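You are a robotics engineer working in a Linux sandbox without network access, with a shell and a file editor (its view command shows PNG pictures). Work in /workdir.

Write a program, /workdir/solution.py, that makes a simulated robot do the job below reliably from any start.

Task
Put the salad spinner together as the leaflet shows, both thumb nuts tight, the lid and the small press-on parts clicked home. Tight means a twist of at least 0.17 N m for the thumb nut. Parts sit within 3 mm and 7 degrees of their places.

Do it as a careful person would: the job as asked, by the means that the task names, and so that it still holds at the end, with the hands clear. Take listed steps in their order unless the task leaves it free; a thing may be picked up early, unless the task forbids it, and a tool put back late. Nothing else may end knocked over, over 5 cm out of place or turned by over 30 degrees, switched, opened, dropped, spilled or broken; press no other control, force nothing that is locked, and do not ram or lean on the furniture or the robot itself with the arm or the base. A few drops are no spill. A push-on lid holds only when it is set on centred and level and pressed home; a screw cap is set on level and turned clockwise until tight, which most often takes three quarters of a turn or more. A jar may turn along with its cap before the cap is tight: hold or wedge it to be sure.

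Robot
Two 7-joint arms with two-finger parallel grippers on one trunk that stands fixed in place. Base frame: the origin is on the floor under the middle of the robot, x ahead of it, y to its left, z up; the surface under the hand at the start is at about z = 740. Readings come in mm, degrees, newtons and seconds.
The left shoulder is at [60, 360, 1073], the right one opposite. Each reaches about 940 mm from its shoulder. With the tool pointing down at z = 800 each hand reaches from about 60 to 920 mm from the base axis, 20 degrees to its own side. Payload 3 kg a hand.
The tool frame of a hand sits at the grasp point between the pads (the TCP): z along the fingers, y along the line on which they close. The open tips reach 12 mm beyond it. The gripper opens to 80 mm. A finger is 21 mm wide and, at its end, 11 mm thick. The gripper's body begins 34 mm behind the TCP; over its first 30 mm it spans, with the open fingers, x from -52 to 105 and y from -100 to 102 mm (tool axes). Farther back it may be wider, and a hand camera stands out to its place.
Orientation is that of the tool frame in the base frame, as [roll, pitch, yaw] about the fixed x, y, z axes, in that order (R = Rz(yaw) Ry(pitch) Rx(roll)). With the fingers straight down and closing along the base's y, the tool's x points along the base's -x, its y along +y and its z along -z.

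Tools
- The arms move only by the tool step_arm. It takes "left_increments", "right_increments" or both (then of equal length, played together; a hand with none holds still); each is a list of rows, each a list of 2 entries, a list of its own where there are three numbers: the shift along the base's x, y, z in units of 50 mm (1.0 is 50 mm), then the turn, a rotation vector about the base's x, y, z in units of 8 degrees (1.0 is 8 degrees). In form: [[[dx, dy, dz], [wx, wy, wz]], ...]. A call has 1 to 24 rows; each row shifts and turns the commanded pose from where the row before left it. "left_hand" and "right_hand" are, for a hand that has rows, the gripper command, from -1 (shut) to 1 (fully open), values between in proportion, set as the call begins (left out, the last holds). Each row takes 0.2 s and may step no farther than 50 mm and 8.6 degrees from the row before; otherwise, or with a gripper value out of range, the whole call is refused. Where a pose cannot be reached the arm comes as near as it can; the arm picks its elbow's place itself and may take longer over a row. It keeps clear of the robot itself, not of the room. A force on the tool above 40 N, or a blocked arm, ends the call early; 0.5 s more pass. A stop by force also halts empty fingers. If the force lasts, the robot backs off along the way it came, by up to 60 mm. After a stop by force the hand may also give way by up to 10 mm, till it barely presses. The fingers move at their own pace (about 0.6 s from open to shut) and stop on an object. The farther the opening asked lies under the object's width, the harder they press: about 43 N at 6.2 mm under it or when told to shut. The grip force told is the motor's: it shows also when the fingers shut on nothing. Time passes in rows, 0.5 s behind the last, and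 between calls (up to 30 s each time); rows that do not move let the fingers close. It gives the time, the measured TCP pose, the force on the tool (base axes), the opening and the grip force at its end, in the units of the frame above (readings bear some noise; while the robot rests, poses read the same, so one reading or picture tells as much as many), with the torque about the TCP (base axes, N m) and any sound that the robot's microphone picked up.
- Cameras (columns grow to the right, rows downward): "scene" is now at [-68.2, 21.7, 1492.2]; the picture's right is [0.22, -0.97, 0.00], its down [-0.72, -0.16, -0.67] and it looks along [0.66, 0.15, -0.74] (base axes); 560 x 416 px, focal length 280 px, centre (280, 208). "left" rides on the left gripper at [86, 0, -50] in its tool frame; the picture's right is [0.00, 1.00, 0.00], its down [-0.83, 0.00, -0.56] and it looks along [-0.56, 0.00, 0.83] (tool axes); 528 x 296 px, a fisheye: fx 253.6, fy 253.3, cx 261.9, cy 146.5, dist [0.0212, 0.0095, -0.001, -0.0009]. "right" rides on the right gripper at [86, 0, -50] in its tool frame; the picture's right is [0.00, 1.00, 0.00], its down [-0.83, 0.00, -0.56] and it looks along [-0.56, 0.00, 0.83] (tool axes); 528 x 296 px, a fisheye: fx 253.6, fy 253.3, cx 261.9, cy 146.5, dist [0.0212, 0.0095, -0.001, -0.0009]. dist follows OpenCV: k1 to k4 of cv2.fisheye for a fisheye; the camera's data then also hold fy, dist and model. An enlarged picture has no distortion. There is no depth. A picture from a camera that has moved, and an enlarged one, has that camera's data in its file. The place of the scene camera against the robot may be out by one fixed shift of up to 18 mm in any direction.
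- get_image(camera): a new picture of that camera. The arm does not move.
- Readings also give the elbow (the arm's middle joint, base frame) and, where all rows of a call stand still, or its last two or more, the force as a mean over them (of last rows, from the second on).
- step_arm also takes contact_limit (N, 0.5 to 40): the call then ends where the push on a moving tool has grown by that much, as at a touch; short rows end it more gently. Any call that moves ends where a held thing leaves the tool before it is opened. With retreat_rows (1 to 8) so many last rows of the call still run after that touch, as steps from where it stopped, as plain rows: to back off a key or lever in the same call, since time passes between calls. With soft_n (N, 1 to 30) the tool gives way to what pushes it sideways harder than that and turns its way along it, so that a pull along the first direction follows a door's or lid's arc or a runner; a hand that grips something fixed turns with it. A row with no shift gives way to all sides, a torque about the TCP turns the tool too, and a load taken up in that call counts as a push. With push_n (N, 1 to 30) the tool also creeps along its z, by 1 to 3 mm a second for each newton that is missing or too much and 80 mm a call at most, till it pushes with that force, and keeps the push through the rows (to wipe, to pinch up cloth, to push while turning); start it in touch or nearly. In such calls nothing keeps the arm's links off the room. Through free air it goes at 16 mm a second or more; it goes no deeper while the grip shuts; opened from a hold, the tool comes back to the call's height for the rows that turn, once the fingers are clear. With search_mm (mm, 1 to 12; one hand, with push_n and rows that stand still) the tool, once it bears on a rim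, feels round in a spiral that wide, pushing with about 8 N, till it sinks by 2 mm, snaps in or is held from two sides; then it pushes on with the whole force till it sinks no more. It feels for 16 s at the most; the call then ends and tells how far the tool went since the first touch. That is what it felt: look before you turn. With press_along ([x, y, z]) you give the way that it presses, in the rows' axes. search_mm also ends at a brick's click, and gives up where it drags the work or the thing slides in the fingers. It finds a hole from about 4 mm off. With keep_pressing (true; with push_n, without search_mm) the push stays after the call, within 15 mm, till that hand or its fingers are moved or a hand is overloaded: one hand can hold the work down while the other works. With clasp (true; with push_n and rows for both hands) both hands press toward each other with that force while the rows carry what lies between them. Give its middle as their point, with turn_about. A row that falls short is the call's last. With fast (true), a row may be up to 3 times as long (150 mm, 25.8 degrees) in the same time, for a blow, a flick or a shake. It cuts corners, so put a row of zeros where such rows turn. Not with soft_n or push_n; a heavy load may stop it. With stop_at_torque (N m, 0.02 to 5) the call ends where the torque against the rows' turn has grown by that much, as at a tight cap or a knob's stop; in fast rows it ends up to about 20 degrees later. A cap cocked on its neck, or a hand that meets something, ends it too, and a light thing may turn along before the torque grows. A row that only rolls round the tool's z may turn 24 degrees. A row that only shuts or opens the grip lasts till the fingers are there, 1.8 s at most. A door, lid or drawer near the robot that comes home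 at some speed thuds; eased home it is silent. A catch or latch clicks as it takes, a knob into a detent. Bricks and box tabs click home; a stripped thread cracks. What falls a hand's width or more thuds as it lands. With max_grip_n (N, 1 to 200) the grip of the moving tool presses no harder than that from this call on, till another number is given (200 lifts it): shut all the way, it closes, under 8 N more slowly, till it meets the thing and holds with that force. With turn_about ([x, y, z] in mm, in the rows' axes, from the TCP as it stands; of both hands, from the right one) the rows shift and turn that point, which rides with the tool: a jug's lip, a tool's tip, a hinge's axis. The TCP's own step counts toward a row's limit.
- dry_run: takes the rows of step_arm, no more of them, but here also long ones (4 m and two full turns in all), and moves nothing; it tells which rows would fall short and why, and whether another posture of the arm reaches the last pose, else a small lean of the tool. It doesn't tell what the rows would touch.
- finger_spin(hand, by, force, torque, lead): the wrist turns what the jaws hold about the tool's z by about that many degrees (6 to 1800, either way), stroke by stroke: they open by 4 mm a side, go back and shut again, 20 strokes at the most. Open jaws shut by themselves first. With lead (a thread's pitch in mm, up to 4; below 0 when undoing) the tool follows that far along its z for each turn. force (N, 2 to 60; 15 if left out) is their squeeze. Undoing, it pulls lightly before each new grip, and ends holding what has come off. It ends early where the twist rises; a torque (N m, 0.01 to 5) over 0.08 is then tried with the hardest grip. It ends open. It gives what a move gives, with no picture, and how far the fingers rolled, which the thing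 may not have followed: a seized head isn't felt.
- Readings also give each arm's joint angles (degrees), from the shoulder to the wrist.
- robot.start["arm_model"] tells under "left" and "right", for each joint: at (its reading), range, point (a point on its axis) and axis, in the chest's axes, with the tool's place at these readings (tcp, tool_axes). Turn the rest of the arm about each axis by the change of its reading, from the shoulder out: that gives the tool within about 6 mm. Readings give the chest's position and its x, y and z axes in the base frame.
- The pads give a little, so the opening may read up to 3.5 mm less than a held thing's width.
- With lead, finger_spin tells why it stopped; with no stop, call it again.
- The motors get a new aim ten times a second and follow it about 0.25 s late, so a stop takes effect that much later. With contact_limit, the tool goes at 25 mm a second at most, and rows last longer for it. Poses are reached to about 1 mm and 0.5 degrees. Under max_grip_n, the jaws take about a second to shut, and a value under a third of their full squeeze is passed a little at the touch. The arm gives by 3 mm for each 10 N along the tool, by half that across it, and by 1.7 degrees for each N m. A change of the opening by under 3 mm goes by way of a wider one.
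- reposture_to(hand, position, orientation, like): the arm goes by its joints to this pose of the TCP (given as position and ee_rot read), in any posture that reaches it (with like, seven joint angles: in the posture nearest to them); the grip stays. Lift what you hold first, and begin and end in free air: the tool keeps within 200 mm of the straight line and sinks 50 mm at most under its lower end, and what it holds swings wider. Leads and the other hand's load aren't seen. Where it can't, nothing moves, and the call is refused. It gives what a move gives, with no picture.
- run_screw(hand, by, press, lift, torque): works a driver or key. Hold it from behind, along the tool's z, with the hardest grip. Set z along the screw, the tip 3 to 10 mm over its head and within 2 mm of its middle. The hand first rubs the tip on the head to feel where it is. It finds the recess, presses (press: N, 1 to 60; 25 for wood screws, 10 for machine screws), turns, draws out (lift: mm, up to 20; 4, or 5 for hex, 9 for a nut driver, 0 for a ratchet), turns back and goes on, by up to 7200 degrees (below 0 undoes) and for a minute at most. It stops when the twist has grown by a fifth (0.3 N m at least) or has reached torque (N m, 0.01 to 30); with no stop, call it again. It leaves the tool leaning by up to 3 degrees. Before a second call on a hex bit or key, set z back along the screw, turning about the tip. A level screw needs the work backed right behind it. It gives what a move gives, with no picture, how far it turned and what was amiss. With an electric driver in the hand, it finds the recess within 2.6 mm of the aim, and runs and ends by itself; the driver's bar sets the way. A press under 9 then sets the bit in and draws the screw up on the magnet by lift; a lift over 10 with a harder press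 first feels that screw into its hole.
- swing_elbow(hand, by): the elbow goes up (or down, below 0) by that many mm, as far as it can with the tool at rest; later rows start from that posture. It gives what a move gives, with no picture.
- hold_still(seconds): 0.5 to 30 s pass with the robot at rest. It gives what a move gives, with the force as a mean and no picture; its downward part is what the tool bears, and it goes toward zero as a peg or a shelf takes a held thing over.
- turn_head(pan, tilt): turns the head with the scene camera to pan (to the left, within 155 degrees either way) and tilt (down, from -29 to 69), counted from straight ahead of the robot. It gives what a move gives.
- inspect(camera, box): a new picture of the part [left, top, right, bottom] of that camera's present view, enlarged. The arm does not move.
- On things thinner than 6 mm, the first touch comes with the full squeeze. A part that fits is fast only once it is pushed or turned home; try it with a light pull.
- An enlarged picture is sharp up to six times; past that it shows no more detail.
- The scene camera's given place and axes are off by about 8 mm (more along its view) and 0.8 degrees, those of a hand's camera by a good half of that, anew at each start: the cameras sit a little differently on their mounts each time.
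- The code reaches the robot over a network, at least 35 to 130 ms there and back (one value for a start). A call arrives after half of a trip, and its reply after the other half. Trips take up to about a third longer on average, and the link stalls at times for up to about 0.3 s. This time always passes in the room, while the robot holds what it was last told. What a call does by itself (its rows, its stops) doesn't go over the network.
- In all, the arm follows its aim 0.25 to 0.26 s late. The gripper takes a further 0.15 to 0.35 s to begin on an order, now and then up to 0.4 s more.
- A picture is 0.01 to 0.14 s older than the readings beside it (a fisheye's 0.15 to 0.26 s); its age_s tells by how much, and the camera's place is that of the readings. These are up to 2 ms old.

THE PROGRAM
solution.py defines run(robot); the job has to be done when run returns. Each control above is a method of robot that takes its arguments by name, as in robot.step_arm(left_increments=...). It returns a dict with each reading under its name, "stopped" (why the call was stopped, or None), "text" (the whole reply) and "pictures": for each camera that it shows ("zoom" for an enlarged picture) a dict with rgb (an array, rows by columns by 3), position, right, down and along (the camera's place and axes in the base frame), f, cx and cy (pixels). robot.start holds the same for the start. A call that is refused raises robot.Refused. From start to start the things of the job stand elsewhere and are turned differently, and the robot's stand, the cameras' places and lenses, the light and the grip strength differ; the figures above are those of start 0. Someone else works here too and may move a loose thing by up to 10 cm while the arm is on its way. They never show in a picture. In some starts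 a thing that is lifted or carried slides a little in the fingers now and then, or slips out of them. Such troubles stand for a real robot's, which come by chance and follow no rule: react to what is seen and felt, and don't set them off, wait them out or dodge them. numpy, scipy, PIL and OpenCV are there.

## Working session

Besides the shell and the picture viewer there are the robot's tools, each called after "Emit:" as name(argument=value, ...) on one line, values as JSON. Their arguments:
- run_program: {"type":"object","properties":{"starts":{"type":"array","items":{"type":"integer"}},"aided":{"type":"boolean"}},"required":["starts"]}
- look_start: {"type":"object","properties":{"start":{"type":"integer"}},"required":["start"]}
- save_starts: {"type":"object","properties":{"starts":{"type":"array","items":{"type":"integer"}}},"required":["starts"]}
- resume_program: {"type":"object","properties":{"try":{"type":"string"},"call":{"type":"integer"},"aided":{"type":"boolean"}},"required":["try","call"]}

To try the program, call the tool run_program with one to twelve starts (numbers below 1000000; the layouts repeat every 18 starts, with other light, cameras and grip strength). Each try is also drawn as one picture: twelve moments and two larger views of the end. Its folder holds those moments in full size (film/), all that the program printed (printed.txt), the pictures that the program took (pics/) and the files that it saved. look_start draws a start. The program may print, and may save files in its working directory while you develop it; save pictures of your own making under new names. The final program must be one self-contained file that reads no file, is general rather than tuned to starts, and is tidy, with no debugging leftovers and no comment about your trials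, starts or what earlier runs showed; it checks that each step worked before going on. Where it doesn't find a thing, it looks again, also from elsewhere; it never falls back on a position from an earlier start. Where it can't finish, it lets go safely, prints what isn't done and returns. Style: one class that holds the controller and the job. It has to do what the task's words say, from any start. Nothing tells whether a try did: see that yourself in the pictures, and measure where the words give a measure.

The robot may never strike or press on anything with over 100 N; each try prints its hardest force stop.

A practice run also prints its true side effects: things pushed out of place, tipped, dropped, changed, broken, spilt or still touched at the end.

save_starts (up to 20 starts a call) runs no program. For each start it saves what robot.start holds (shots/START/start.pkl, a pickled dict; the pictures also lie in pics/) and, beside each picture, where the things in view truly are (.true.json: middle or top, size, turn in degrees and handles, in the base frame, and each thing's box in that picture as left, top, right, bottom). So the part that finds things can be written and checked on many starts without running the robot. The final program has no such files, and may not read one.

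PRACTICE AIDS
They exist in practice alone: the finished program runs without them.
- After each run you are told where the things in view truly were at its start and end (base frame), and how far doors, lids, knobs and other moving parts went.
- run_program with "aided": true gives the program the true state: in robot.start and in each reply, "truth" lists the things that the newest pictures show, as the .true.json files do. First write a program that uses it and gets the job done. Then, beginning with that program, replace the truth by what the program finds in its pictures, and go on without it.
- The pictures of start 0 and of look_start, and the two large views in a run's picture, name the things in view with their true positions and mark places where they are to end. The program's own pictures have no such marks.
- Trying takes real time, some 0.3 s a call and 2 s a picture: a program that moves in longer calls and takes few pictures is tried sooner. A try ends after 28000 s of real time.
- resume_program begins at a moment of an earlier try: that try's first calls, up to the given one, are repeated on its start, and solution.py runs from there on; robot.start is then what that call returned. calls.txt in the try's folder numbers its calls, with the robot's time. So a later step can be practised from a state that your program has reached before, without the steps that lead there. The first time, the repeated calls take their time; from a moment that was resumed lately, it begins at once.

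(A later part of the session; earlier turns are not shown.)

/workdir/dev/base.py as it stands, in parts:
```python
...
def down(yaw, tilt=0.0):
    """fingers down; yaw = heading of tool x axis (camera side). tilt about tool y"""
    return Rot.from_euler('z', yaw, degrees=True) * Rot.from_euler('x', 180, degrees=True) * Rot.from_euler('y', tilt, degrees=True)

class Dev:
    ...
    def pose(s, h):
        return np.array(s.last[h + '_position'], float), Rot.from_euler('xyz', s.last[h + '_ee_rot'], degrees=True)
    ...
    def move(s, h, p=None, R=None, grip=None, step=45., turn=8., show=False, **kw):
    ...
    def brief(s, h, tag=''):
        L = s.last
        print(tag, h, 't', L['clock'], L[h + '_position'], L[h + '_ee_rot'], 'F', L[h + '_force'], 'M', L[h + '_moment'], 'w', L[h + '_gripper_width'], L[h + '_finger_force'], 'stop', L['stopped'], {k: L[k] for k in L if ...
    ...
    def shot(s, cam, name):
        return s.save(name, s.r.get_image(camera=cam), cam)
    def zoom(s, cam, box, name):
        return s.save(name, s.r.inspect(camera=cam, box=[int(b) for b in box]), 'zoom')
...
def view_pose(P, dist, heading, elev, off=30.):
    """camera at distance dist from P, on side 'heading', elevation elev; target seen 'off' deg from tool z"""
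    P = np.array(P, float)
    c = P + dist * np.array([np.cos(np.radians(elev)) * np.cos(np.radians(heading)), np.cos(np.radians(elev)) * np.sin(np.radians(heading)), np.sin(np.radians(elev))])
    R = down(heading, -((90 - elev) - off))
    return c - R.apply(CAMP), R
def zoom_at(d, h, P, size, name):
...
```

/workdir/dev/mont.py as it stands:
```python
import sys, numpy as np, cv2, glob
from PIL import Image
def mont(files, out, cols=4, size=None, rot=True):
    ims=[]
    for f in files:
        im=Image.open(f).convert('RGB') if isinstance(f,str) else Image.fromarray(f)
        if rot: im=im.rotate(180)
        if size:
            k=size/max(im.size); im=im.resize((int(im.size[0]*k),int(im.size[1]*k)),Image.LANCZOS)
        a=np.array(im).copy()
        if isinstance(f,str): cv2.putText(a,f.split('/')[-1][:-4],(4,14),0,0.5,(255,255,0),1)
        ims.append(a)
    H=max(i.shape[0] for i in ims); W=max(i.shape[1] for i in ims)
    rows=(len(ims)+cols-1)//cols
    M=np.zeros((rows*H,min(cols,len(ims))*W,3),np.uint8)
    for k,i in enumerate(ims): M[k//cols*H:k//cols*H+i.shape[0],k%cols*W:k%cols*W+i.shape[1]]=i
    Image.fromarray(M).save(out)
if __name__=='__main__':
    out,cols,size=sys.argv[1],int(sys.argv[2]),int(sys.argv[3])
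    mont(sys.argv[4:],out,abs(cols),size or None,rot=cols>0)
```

View /workdir/v/m.png

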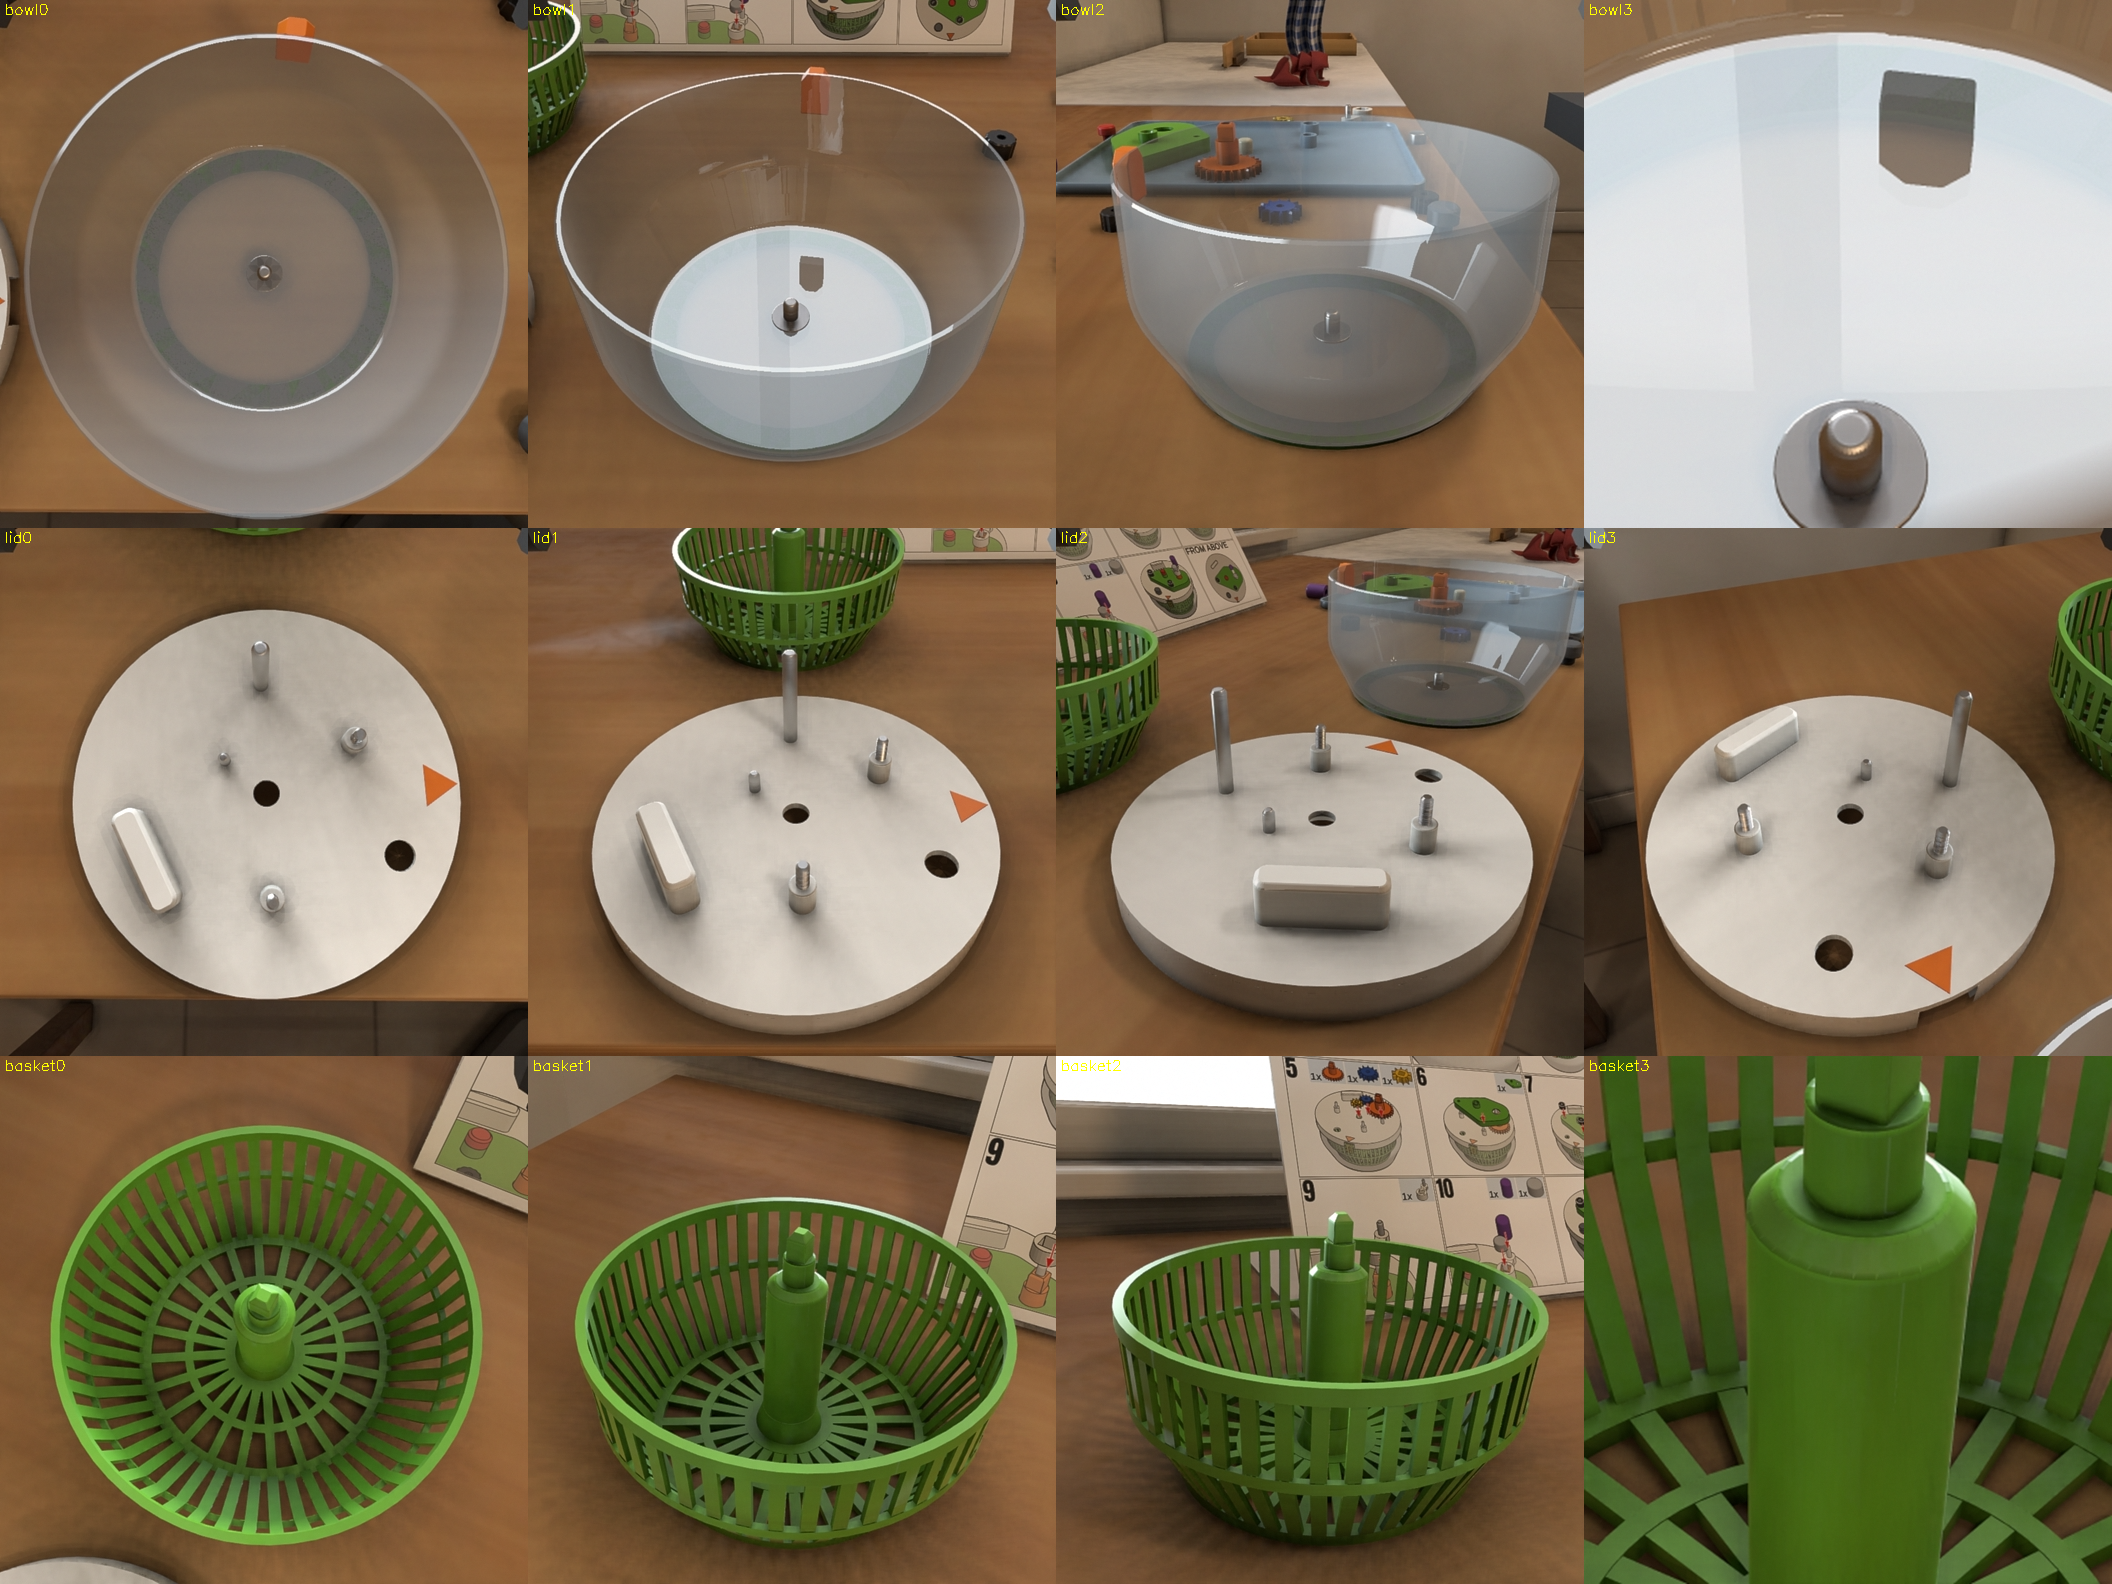

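```bash
cd /workdir; cat dev/base.py > solution.py; cat >> solution.py <<'EOF'
def run(robot):
    d = Dev(robot); d.brief = lambda *a: None
    T = {}
    for t in robot.start['truth']: T[t['name']] = t
    d.move('left', [450, 450, 1100], down(180))
    def views(name, tag, vs, dz=0):
        P = np.array(T[name]['centre']) + [0, 0, dz]
        for i, (dist, head, elev, size) in enumerate(vs):
            d.move('right', *view_pose(P, dist, head, elev))
            z = zoom_at(d, 'right', P, size, f'{tag}{i}')
    for n, tag, s in [('spinner crank','crank',75),('small gear','small',45),('pivot bush','bush',35),('large gear','large',85),('brake button','button',40),('spinner grip','grip',45),('axle cap','cap',35),('thumb nut','nut',35),('drain stopper','stop',40), ('idler gear','idler',45)]:
        views(n, tag, [(170, 180, 85, s), (190, 200, 45, s)])
    views('gear cover', 'cover', [(230, 180, 85, 180), (230, 200, 45, 180)])
    views('gear tray', 'tray', [(330, 180, 85, 380), (330, 200, 45, 380)])
    d.move('right', [450, -100, 1100], down(180))
    d.move('left', [600, 300, 1000], down(90), grip=-0.6)
    d.move('right', *view_pose([600, 300, 1030], 380, 250, 0))
    zoom_at(d, 'right', np.array([600, 300, 1030]), 300, 'hand0')
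    d.move('left', [600, 300, 1000], down(160))
    zoom_at(d, 'right', np.array([600, 300, 1030]), 300, 'hand1')
    d.move('left', [600, 300, 1000], down(250))
    zoom_at(d, 'right', np.array([600, 300, 1030]), 300, 'hand2')
    zoom_at(d, 'right', np.array([600, 300, 1010]), 90, 'hand3')
EOF
```

```text
(no output)
```

Emit:
run_program(starts=[0], aided=true)

```text
start 0: the program ran to its end; ended at 74 s after 58 calls; force stops 0; side effects: none; picture: runs/005_start0/film.png
truly, at the start (base frame, mm): spinner bowl middle [566.0, 288.0, 790.0], turned 83.0 degrees; pivot bush middle [653.0, -65.0, 752.0], turned -131.0 degrees; spinner basket middle [757.0, 531.0, 792.0], turned -91.0 degrees; small gear middle [623.0, -221.0, 745.0], turned -13.0 degrees; idler gear middle [601.0, 114.0, 745.0], turned 67.0 degrees; large gear middle [660.0, 6.0, 768.0], turned -90.0 degrees; gear cover middle [745.0, -64.0, 758.0], turned -90.0 degrees; spinner crank middle [523.0, -245.0, 753.0], turned 53.0 degrees; spinner lid middle [541.0, 525.0, 778.0], turned 3.0 degrees; thumb nut middle [725.0, 136.0, 747.0], turned -64.0 degrees; thumb nut middle [483.0, 96.0, 747.0], turned 175.0 degrees; brake button middle [821.0, -114.0, 751.0], turned 180.0 degrees; drain stopper middle [478.0, 144.0, 751.0], turned 56.0 degrees; axle cap middle [455.0, -128.0, 746.0], turned 134.0 degrees; spinner grip middle [846.0, 8.0, 750.0], turned 94.0 degrees; gear tray middle [645.0, -64.0, 749.0], turned -90.0 degrees
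truly, at the end (base frame, mm): spinner bowl middle [566.0, 288.0, 790.0], turned 83.0 degrees; pivot bush middle [653.0, -65.0, 752.0], turned -131.0 degrees; spinner basket middle [757.0, 531.0, 792.0], turned -91.0 degrees; small gear middle [623.0, -221.0, 745.0], turned -13.0 degrees; idler gear middle [601.0, 114.0, 745.0], turned 67.0 degrees; large gear middle [660.0, 6.0, 768.0], turned -90.0 degrees; gear cover middle [745.0, -64.0, 758.0], turned -90.0 degrees; spinner crank middle [523.0, -245.0, 753.0], turned 53.0 degrees; spinner lid middle [541.0, 525.0, 778.0], turned 3.0 degrees; thumb nut middle [725.0, 136.0, 747.0], turned -64.0 degrees; thumb nut middle [483.0, 96.0, 747.0], turned 175.0 degrees; brake button middle [821.0, -114.0, 751.0], turned 180.0 degrees; drain stopper middle [478.0, 144.0, 751.0], turned 56.0 degrees; axle cap middle [455.0, -128.0, 746.0], turned 134.0 degrees; spinner grip middle [846.0, 8.0, 750.0], turned 94.0 degrees; spinner leaflet middle [979.0, 293.0, 873.0], turned -89.0 degrees
```

```bash
cd /workdir; R=runs/005_start0; python3 dev/mont.py v/m.png 6 340 $R/{crank,small,bush,large,button,grip,cap,nut,stop,idler,cover,tray}?.png;  python3 dev/mont.py v/m2.png 4 500 $R/hand?.png
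```

```text
(no output)
```

View /workdir/v/m.png

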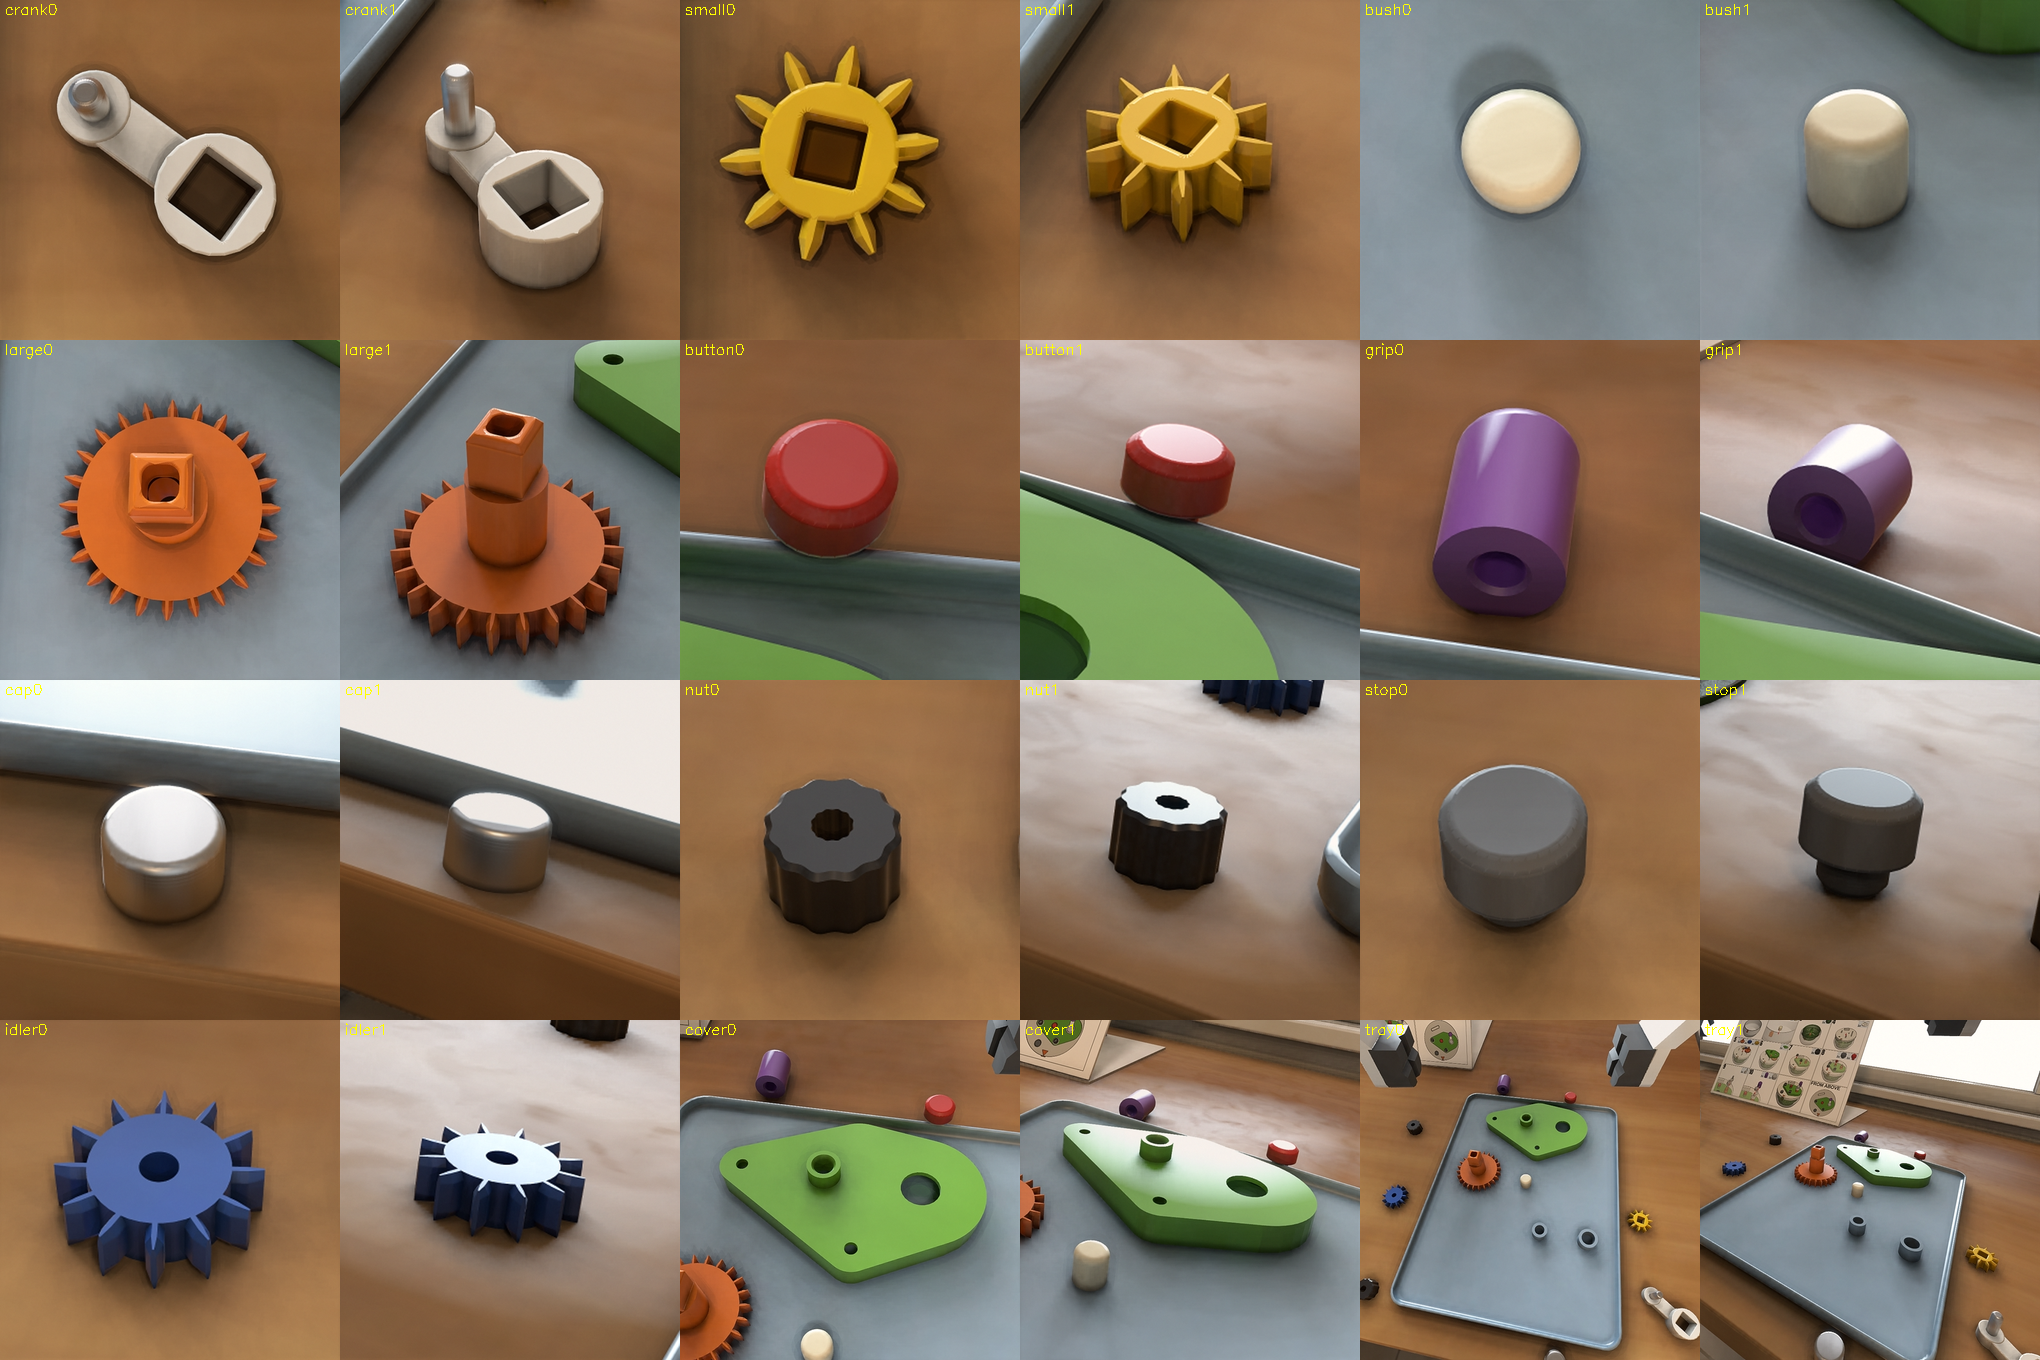

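View /workdir/v/m2.png

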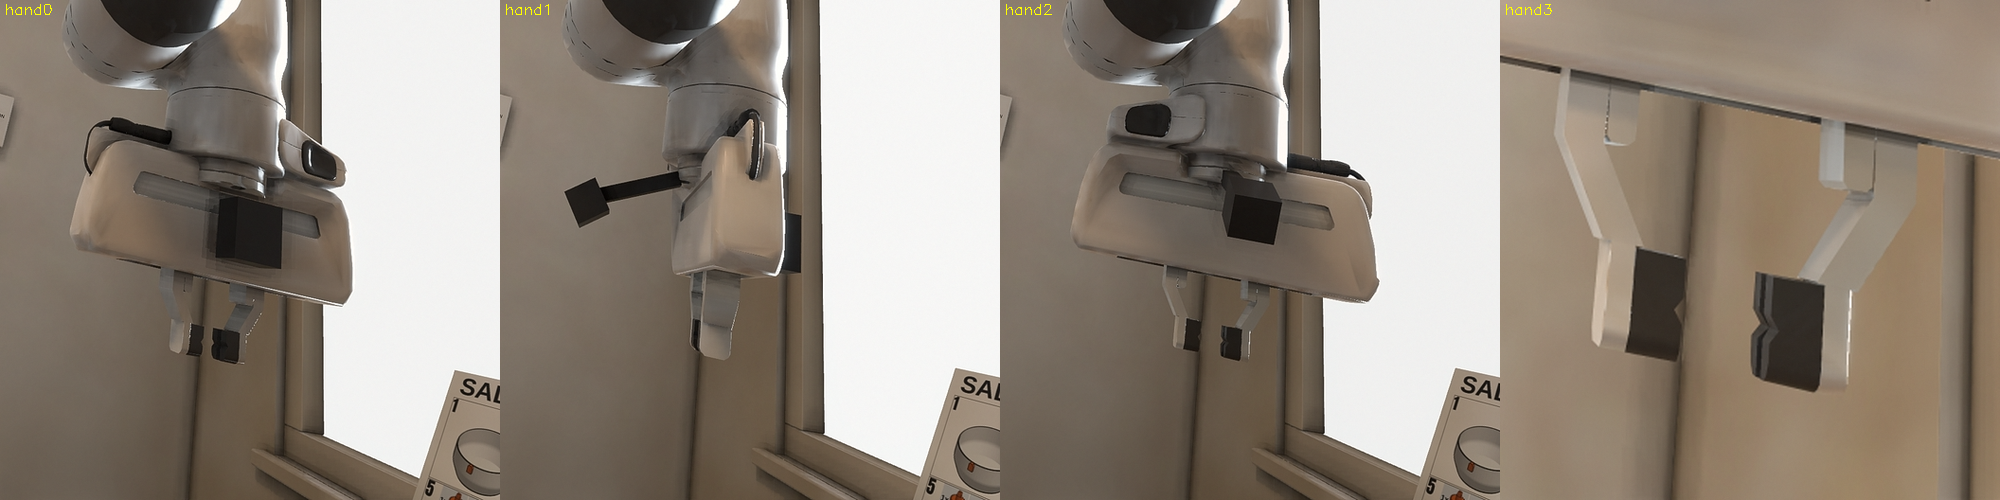

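```bash
cd /workdir
cat dev/base.py > solution.py; cat >> solution.py <<'EOF'
def run(robot):
    d = Dev(robot); brief = d.brief; d.brief = lambda *a: None
    T = {}
    for t in robot.start['truth']: T[t['name']] = t
    d.move('right', [450, -450, 1100], down(180))
    def views(h, name, tag, vs, dz=0):
        P = np.array(T[name]['centre']) + [0, 0, dz]
        for i, (dist, head, elev, size, off) in enumerate(vs):
            t0 = time.time()
            d.move(h, *view_pose(P, dist, head, elev, off))
            t1 = time.time(); a = d.last[h + '_position']
            d.last = robot.hold_still(seconds=0.6)
            t2 = time.time()
            z = zoom_at(d, h, P, size, f'{tag}{i}')
            print(tag, i, np.round(d.cmd[h][0], 1), a, d.last[h + '_position'], 'real', round(t1 - t0, 2), round(t2 - t1, 2), round(time.time() - t2, 2))
    views('left', 'spinner lid', 'lid', [(240, 180, 75, 220, 30), (240, 90, 60, 220, 30), (240, 10, 70, 220, 30), (240, 180, 40, 220, 30), (240, 270, 60, 220, 30), (160, 330, 60, 140, 30)], -15)
    # positioning test
    d.move('left', [560, 280, 960], down(180))
    goal = np.array([560, 280, 960.]); Rg = down(180)
    for k in range(4):
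        p, R = d.pose('left'); print('err', p - goal, (R * Rg.inv()).as_rotvec(degrees=True).round(2))
        e = goal - p; w = (Rg * R.inv()).as_rotvec(degrees=True)
        d.last = robot.step_arm(left_increments=[[list(e / 50), list(w / 8)]])
    for k in range(6):
        d.last = robot.step_arm(left_increments=[[[0.3 / 50, 0, 0], [0, 0, 0]]]); print(d.last['left_position'], d.last['left_ee_rot'])
    for k in range(3):
        d.last = robot.step_arm(left_increments=[[[0, 0, 0], [0, 0, 0]]]); print(d.last['left_position'], d.last['left_ee_rot'])
    for k in range(4):
        d.last = robot.step_arm(left_increments=[[[0, 0, -5 / 50], [0, 0, 0]]]); print(d.last['left_position'], d.last['left_ee_rot'])
    d.cmd['left'] = d.pose('left')
    t0 = time.time(); d.shot('left', 'fing0'); print('fisheye', time.time() - t0)
    d.zoom('left', [100, 180, 430, 296], 'fing1')
    d.move('left', grip=-0.6); d.last = robot.hold_still(seconds=1.0); brief('left')
    d.zoom('left', [190, 190, 334, 296], 'fing2')
    d.move('left', [450, 450, 1100], down(180))
    views('right', 'gear cover', 'cover', [(220, 180, 60, 190, 30), (220, 90, 65, 190, 30), (220, 10, 70, 190, 30), (220, 180, 35, 190, 30), (220, 270, 60, 190, 30)])
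    print(robot.dry_run(right_increments=[[[8, 0, 0], [0, 0, 0]]]))
EOF
```

```text
(no output)
```

Emit:
run_program(starts=[0], aided=true)

```text
start 0: the program ran to its end; ended at 77 s after 59 calls; force stops 0; side effects: none; picture: runs/006_start0/film.png
truly, at the start (base frame, mm): spinner bowl middle [566.0, 288.0, 790.0], turned 83.0 degrees; pivot bush middle [653.0, -65.0, 752.0], turned -131.0 degrees; spinner basket middle [757.0, 531.0, 792.0], turned -91.0 degrees; small gear middle [623.0, -221.0, 745.0], turned -13.0 degrees; idler gear middle [601.0, 114.0, 745.0], turned 67.0 degrees; large gear middle [660.0, 6.0, 768.0], turned -90.0 degrees; gear cover middle [745.0, -64.0, 758.0], turned -90.0 degrees; spinner crank middle [523.0, -245.0, 753.0], turned 53.0 degrees; spinner lid middle [541.0, 525.0, 778.0], turned 3.0 degrees; thumb nut middle [725.0, 136.0, 747.0], turned -64.0 degrees; thumb nut middle [483.0, 96.0, 747.0], turned 175.0 degrees; brake button middle [821.0, -114.0, 751.0], turned 180.0 degrees; drain stopper middle [478.0, 144.0, 751.0], turned 56.0 degrees; axle cap middle [455.0, -128.0, 746.0], turned 134.0 degrees; spinner grip middle [846.0, 8.0, 750.0], turned 94.0 degrees; gear tray middle [645.0, -64.0, 749.0], turned -90.0 degrees
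truly, at the end (base frame, mm): spinner bowl middle [566.0, 288.0, 790.0], turned 83.0 degrees; pivot bush middle [653.0, -65.0, 752.0], turned -131.0 degrees; spinner basket middle [757.0, 531.0, 792.0], turned -91.0 degrees; small gear middle [623.0, -221.0, 745.0], turned -13.0 degrees; idler gear middle [601.0, 114.0, 745.0], turned 67.0 degrees; large gear middle [660.0, 6.0, 768.0], turned -90.0 degrees; gear cover middle [745.0, -64.0, 758.0], turned -90.0 degrees; spinner crank middle [523.0, -245.0, 753.0], turned 53.0 degrees; spinner lid middle [541.0, 525.0, 778.0], turned 3.0 degrees; thumb nut middle [725.0, 136.0, 747.0], turned -64.0 degrees; thumb nut middle [483.0, 96.0, 747.0], turned 175.0 degrees; brake button middle [821.0, -114.0, 751.0], turned 180.0 degrees; drain stopper middle [478.0, 144.0, 751.0], turned 56.0 degrees; axle cap middle [455.0, -128.0, 746.0], turned 134.0 degrees; spinner grip middle [846.0, 8.0, 750.0], turned 94.0 degrees; gear tray middle [645.0, -64.0, 749.0], turned -90.0 degrees
egrees; no clear posture reaches the last pose from here)', 'right hand would fall short': 'row 1 (row 1: the arm is stretched; short by 309.0 mm and 0.0 degrees; no clear posture reaches the last pose from here)', 'truth': [{'name': 'spinner bowl', 'centre': [566.0, 288.0, 790.0], 'size': [188.0, 197.0, 100.0], 'yaw': 83.0, 'tilt': 0, 'foot_top_z': [740.0, 840.0]}, {'name': 'pivot bush', 'centre': [653.0, -65.0, 752.0], 'size': [15.0, 15.0, 16.0], 'yaw': -131.0, 'tilt': 0, 'foot_top_z': [744.0, 760.0]}, {'name': 'spinner basket', 'centre': [757.0, 531.0, 792.0], 'size': [165.0, 165.0, 104.0], 'yaw': -91.0, 'tilt': 0, 'foot_top_z': [740.0, 844.0]}, {'name': 'small gear', 'centre': [623.0, -221.0, 745.0], 'size': [29.0, 28.0, 10.0], 'yaw': -13.0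, 'tilt': 0, 'foot_top_z': [740.0, 750.0]}, {'name': 'idler gear', 'centre': [601.0, 114.0, 745.0], 'size': [34.0, 34.0, 10.0], 'yaw': 67.0, 'tilt': 0, 'foot_top_z': [740.0, 750.0]}, {'name': 'large gear', 'centre': [660.0, 6.0, 768.0], 'size': [64.0, 64.0, 48.0], 'yaw': -90.0, 'tilt': 0, 'foot_top_z': [744.0, 792.0]}, {'name': 'gear cover', 'centre': [745.0, -64.0, 758.0], 'size': [162.0, 105.0, 28.0], 'yaw': -90.0, 'tilt': 0, 'foot_top_z': [744.0, 771.0]}, {'name': 'spinner crank', 'centre': [523.0, -245.0, 753.0], 'size': [59.0, 28.0, 27.0], 'yaw': 53.0, 'tilt': 0, 'foot_top_z': [740.0, 767.0]}, {'name': 'spinner lid', 'centre': [541.0, 525.0, 778.0], 'size': [200.0, 200.0, 76.0], 'yaw': 3.0, 'tilt': 0, 'foot_top_z': [740.0, 816.0]}, {'name': 'thumb nut', 'centre': [725.0, 136.0, 747.0], 'size': [21.0, 21.0, 14.0], 'yaw': -64.0, 'tilt': 0, 'foot_top_z': [740.0, 754.0]}, {'name': 'thumb nut', 'centre': [483.0, 96.0, 747.0], 'size': [21.0, 21.0, 14.0], 'yaw': 175.0, 'tilt': 0, 'foot_top_z': [740.0, 754.0]}, {'name': 'brake button', 'centre': [821.0, -114.0, 751.0], 'size': [20.0, 20.0, 23.0], 'yaw': 180.0, 'tilt': 0, 'foot_top_z': [740.0, 763.0]}, {'name': 'drain stopper', 'centre': [478.0, 144.0, 751.0], 'size': [24.0, 24.0, 22.0], 'yaw': 56.0, 'tilt': 0, 'foot_top_z': [740.0, 762.0]}, {'name': 'axle cap', 'centre': [455.0, -128.0, 746.0], 'size': [19.0, 19.0, 13.0], 'yaw': 134.0, 'tilt': 0, 'foot_top_z': [740.0, 753.0]}, {'name': 'spinner grip', 'centre': [846.0, 8.0, 750.0], 'size': [21.0, 22.0, 30.0], 'yaw': 94.0, 'tilt': 90, 'foot_top_z': [737.0, 764.0]}, {'name': 'gear tray', 'centre': [645.0, -64.0, 749.0], 'size': [260.0, 340.0, 18.0], 'yaw': -90.0, 'tilt': 0, 'foot_top_z': [740.0, 758.0]}], 'pictures': {}}
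```

```bash
cd /workdir; R=runs/006_start0; cut -c1-400 $R/printed.txt | head -24; python3 dev/mont.py v/m.png 5 400 $R/{lid,fing,cover}?.png
```

```text
lid 0 [549.  525.  924.3] [548.6, 523.8, 922.4] [548.3, 523.6, 922.7] real 1.78 0.9 2.72
lid 1 [541.  559.  920.8] [541.0, 556.8, 919.8] [540.9, 557.6, 919.4] real 2.74 0.9 2.21
lid 2 [547.  526.1 924.4] [545.8, 525.7, 924.1] [545.9, 525.8, 924.2] real 2.41 1.51 2.13
lid 3 [455.1 525.  899.7] [453.6, 525.2, 899.6] [453.5, 525.4, 899.4] real 4.0 1.34 1.84
lid 4 [541.  491.  920.8] [540.5, 491.9, 921.2] [540.4, 491.8, 921.3] real 2.72 1.1 2.33
lid 5 [535.8 528.  851.6] [535.1, 528.0, 851.5] [535.1, 527.7, 851.2] real 2.0 0.92 1.95
err [-1.1 -0.6  0.9] [-0.   0.1  0.1]
err [ 0.4  0.  -0.2] [-0.   0.1  0.3]
err [ 0.3  0.  -0.3] [ 0.   0.1 -0.2]
err [ 0.3 -0.1 -0.4] [ 0.1 -0.4 -0.2]
[560.3, 279.9, 959.7] [180.0, -0.1, -179.7]
[560.5, 279.8, 961.0] [180.0, -0.1, -179.7]
[561.5, 280.2, 961.0] [180.0, -0.1, -179.7]
[561.5, 279.1, 960.8] [180.0, -0.1, -179.7]
[561.4, 279.1, 960.7] [180.0, -0.1, -179.7]
[562.9, 279.6, 960.9] [180.0, -0.1, -179.7]
[562.8, 279.6, 960.9] [180.0, -0.1, -179.7]
[562.8, 279.6, 961.0] [180.0, -0.1, -179.7]
[562.8, 279.6, 960.9] [180.0, -0.1, -179.7]
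[562.5, 280.4, 955.0] [180.0, -0.1, -179.7]
[561.3, 279.1, 950.6] [180.0, -0.1, -179.7]
[561.3, 279.8, 944.6] [180.0, -0.2, -179.7]
[561.3, 279.9, 939.5] [180.0, -0.1, -179.7]
fisheye 1.8859803676605225
```

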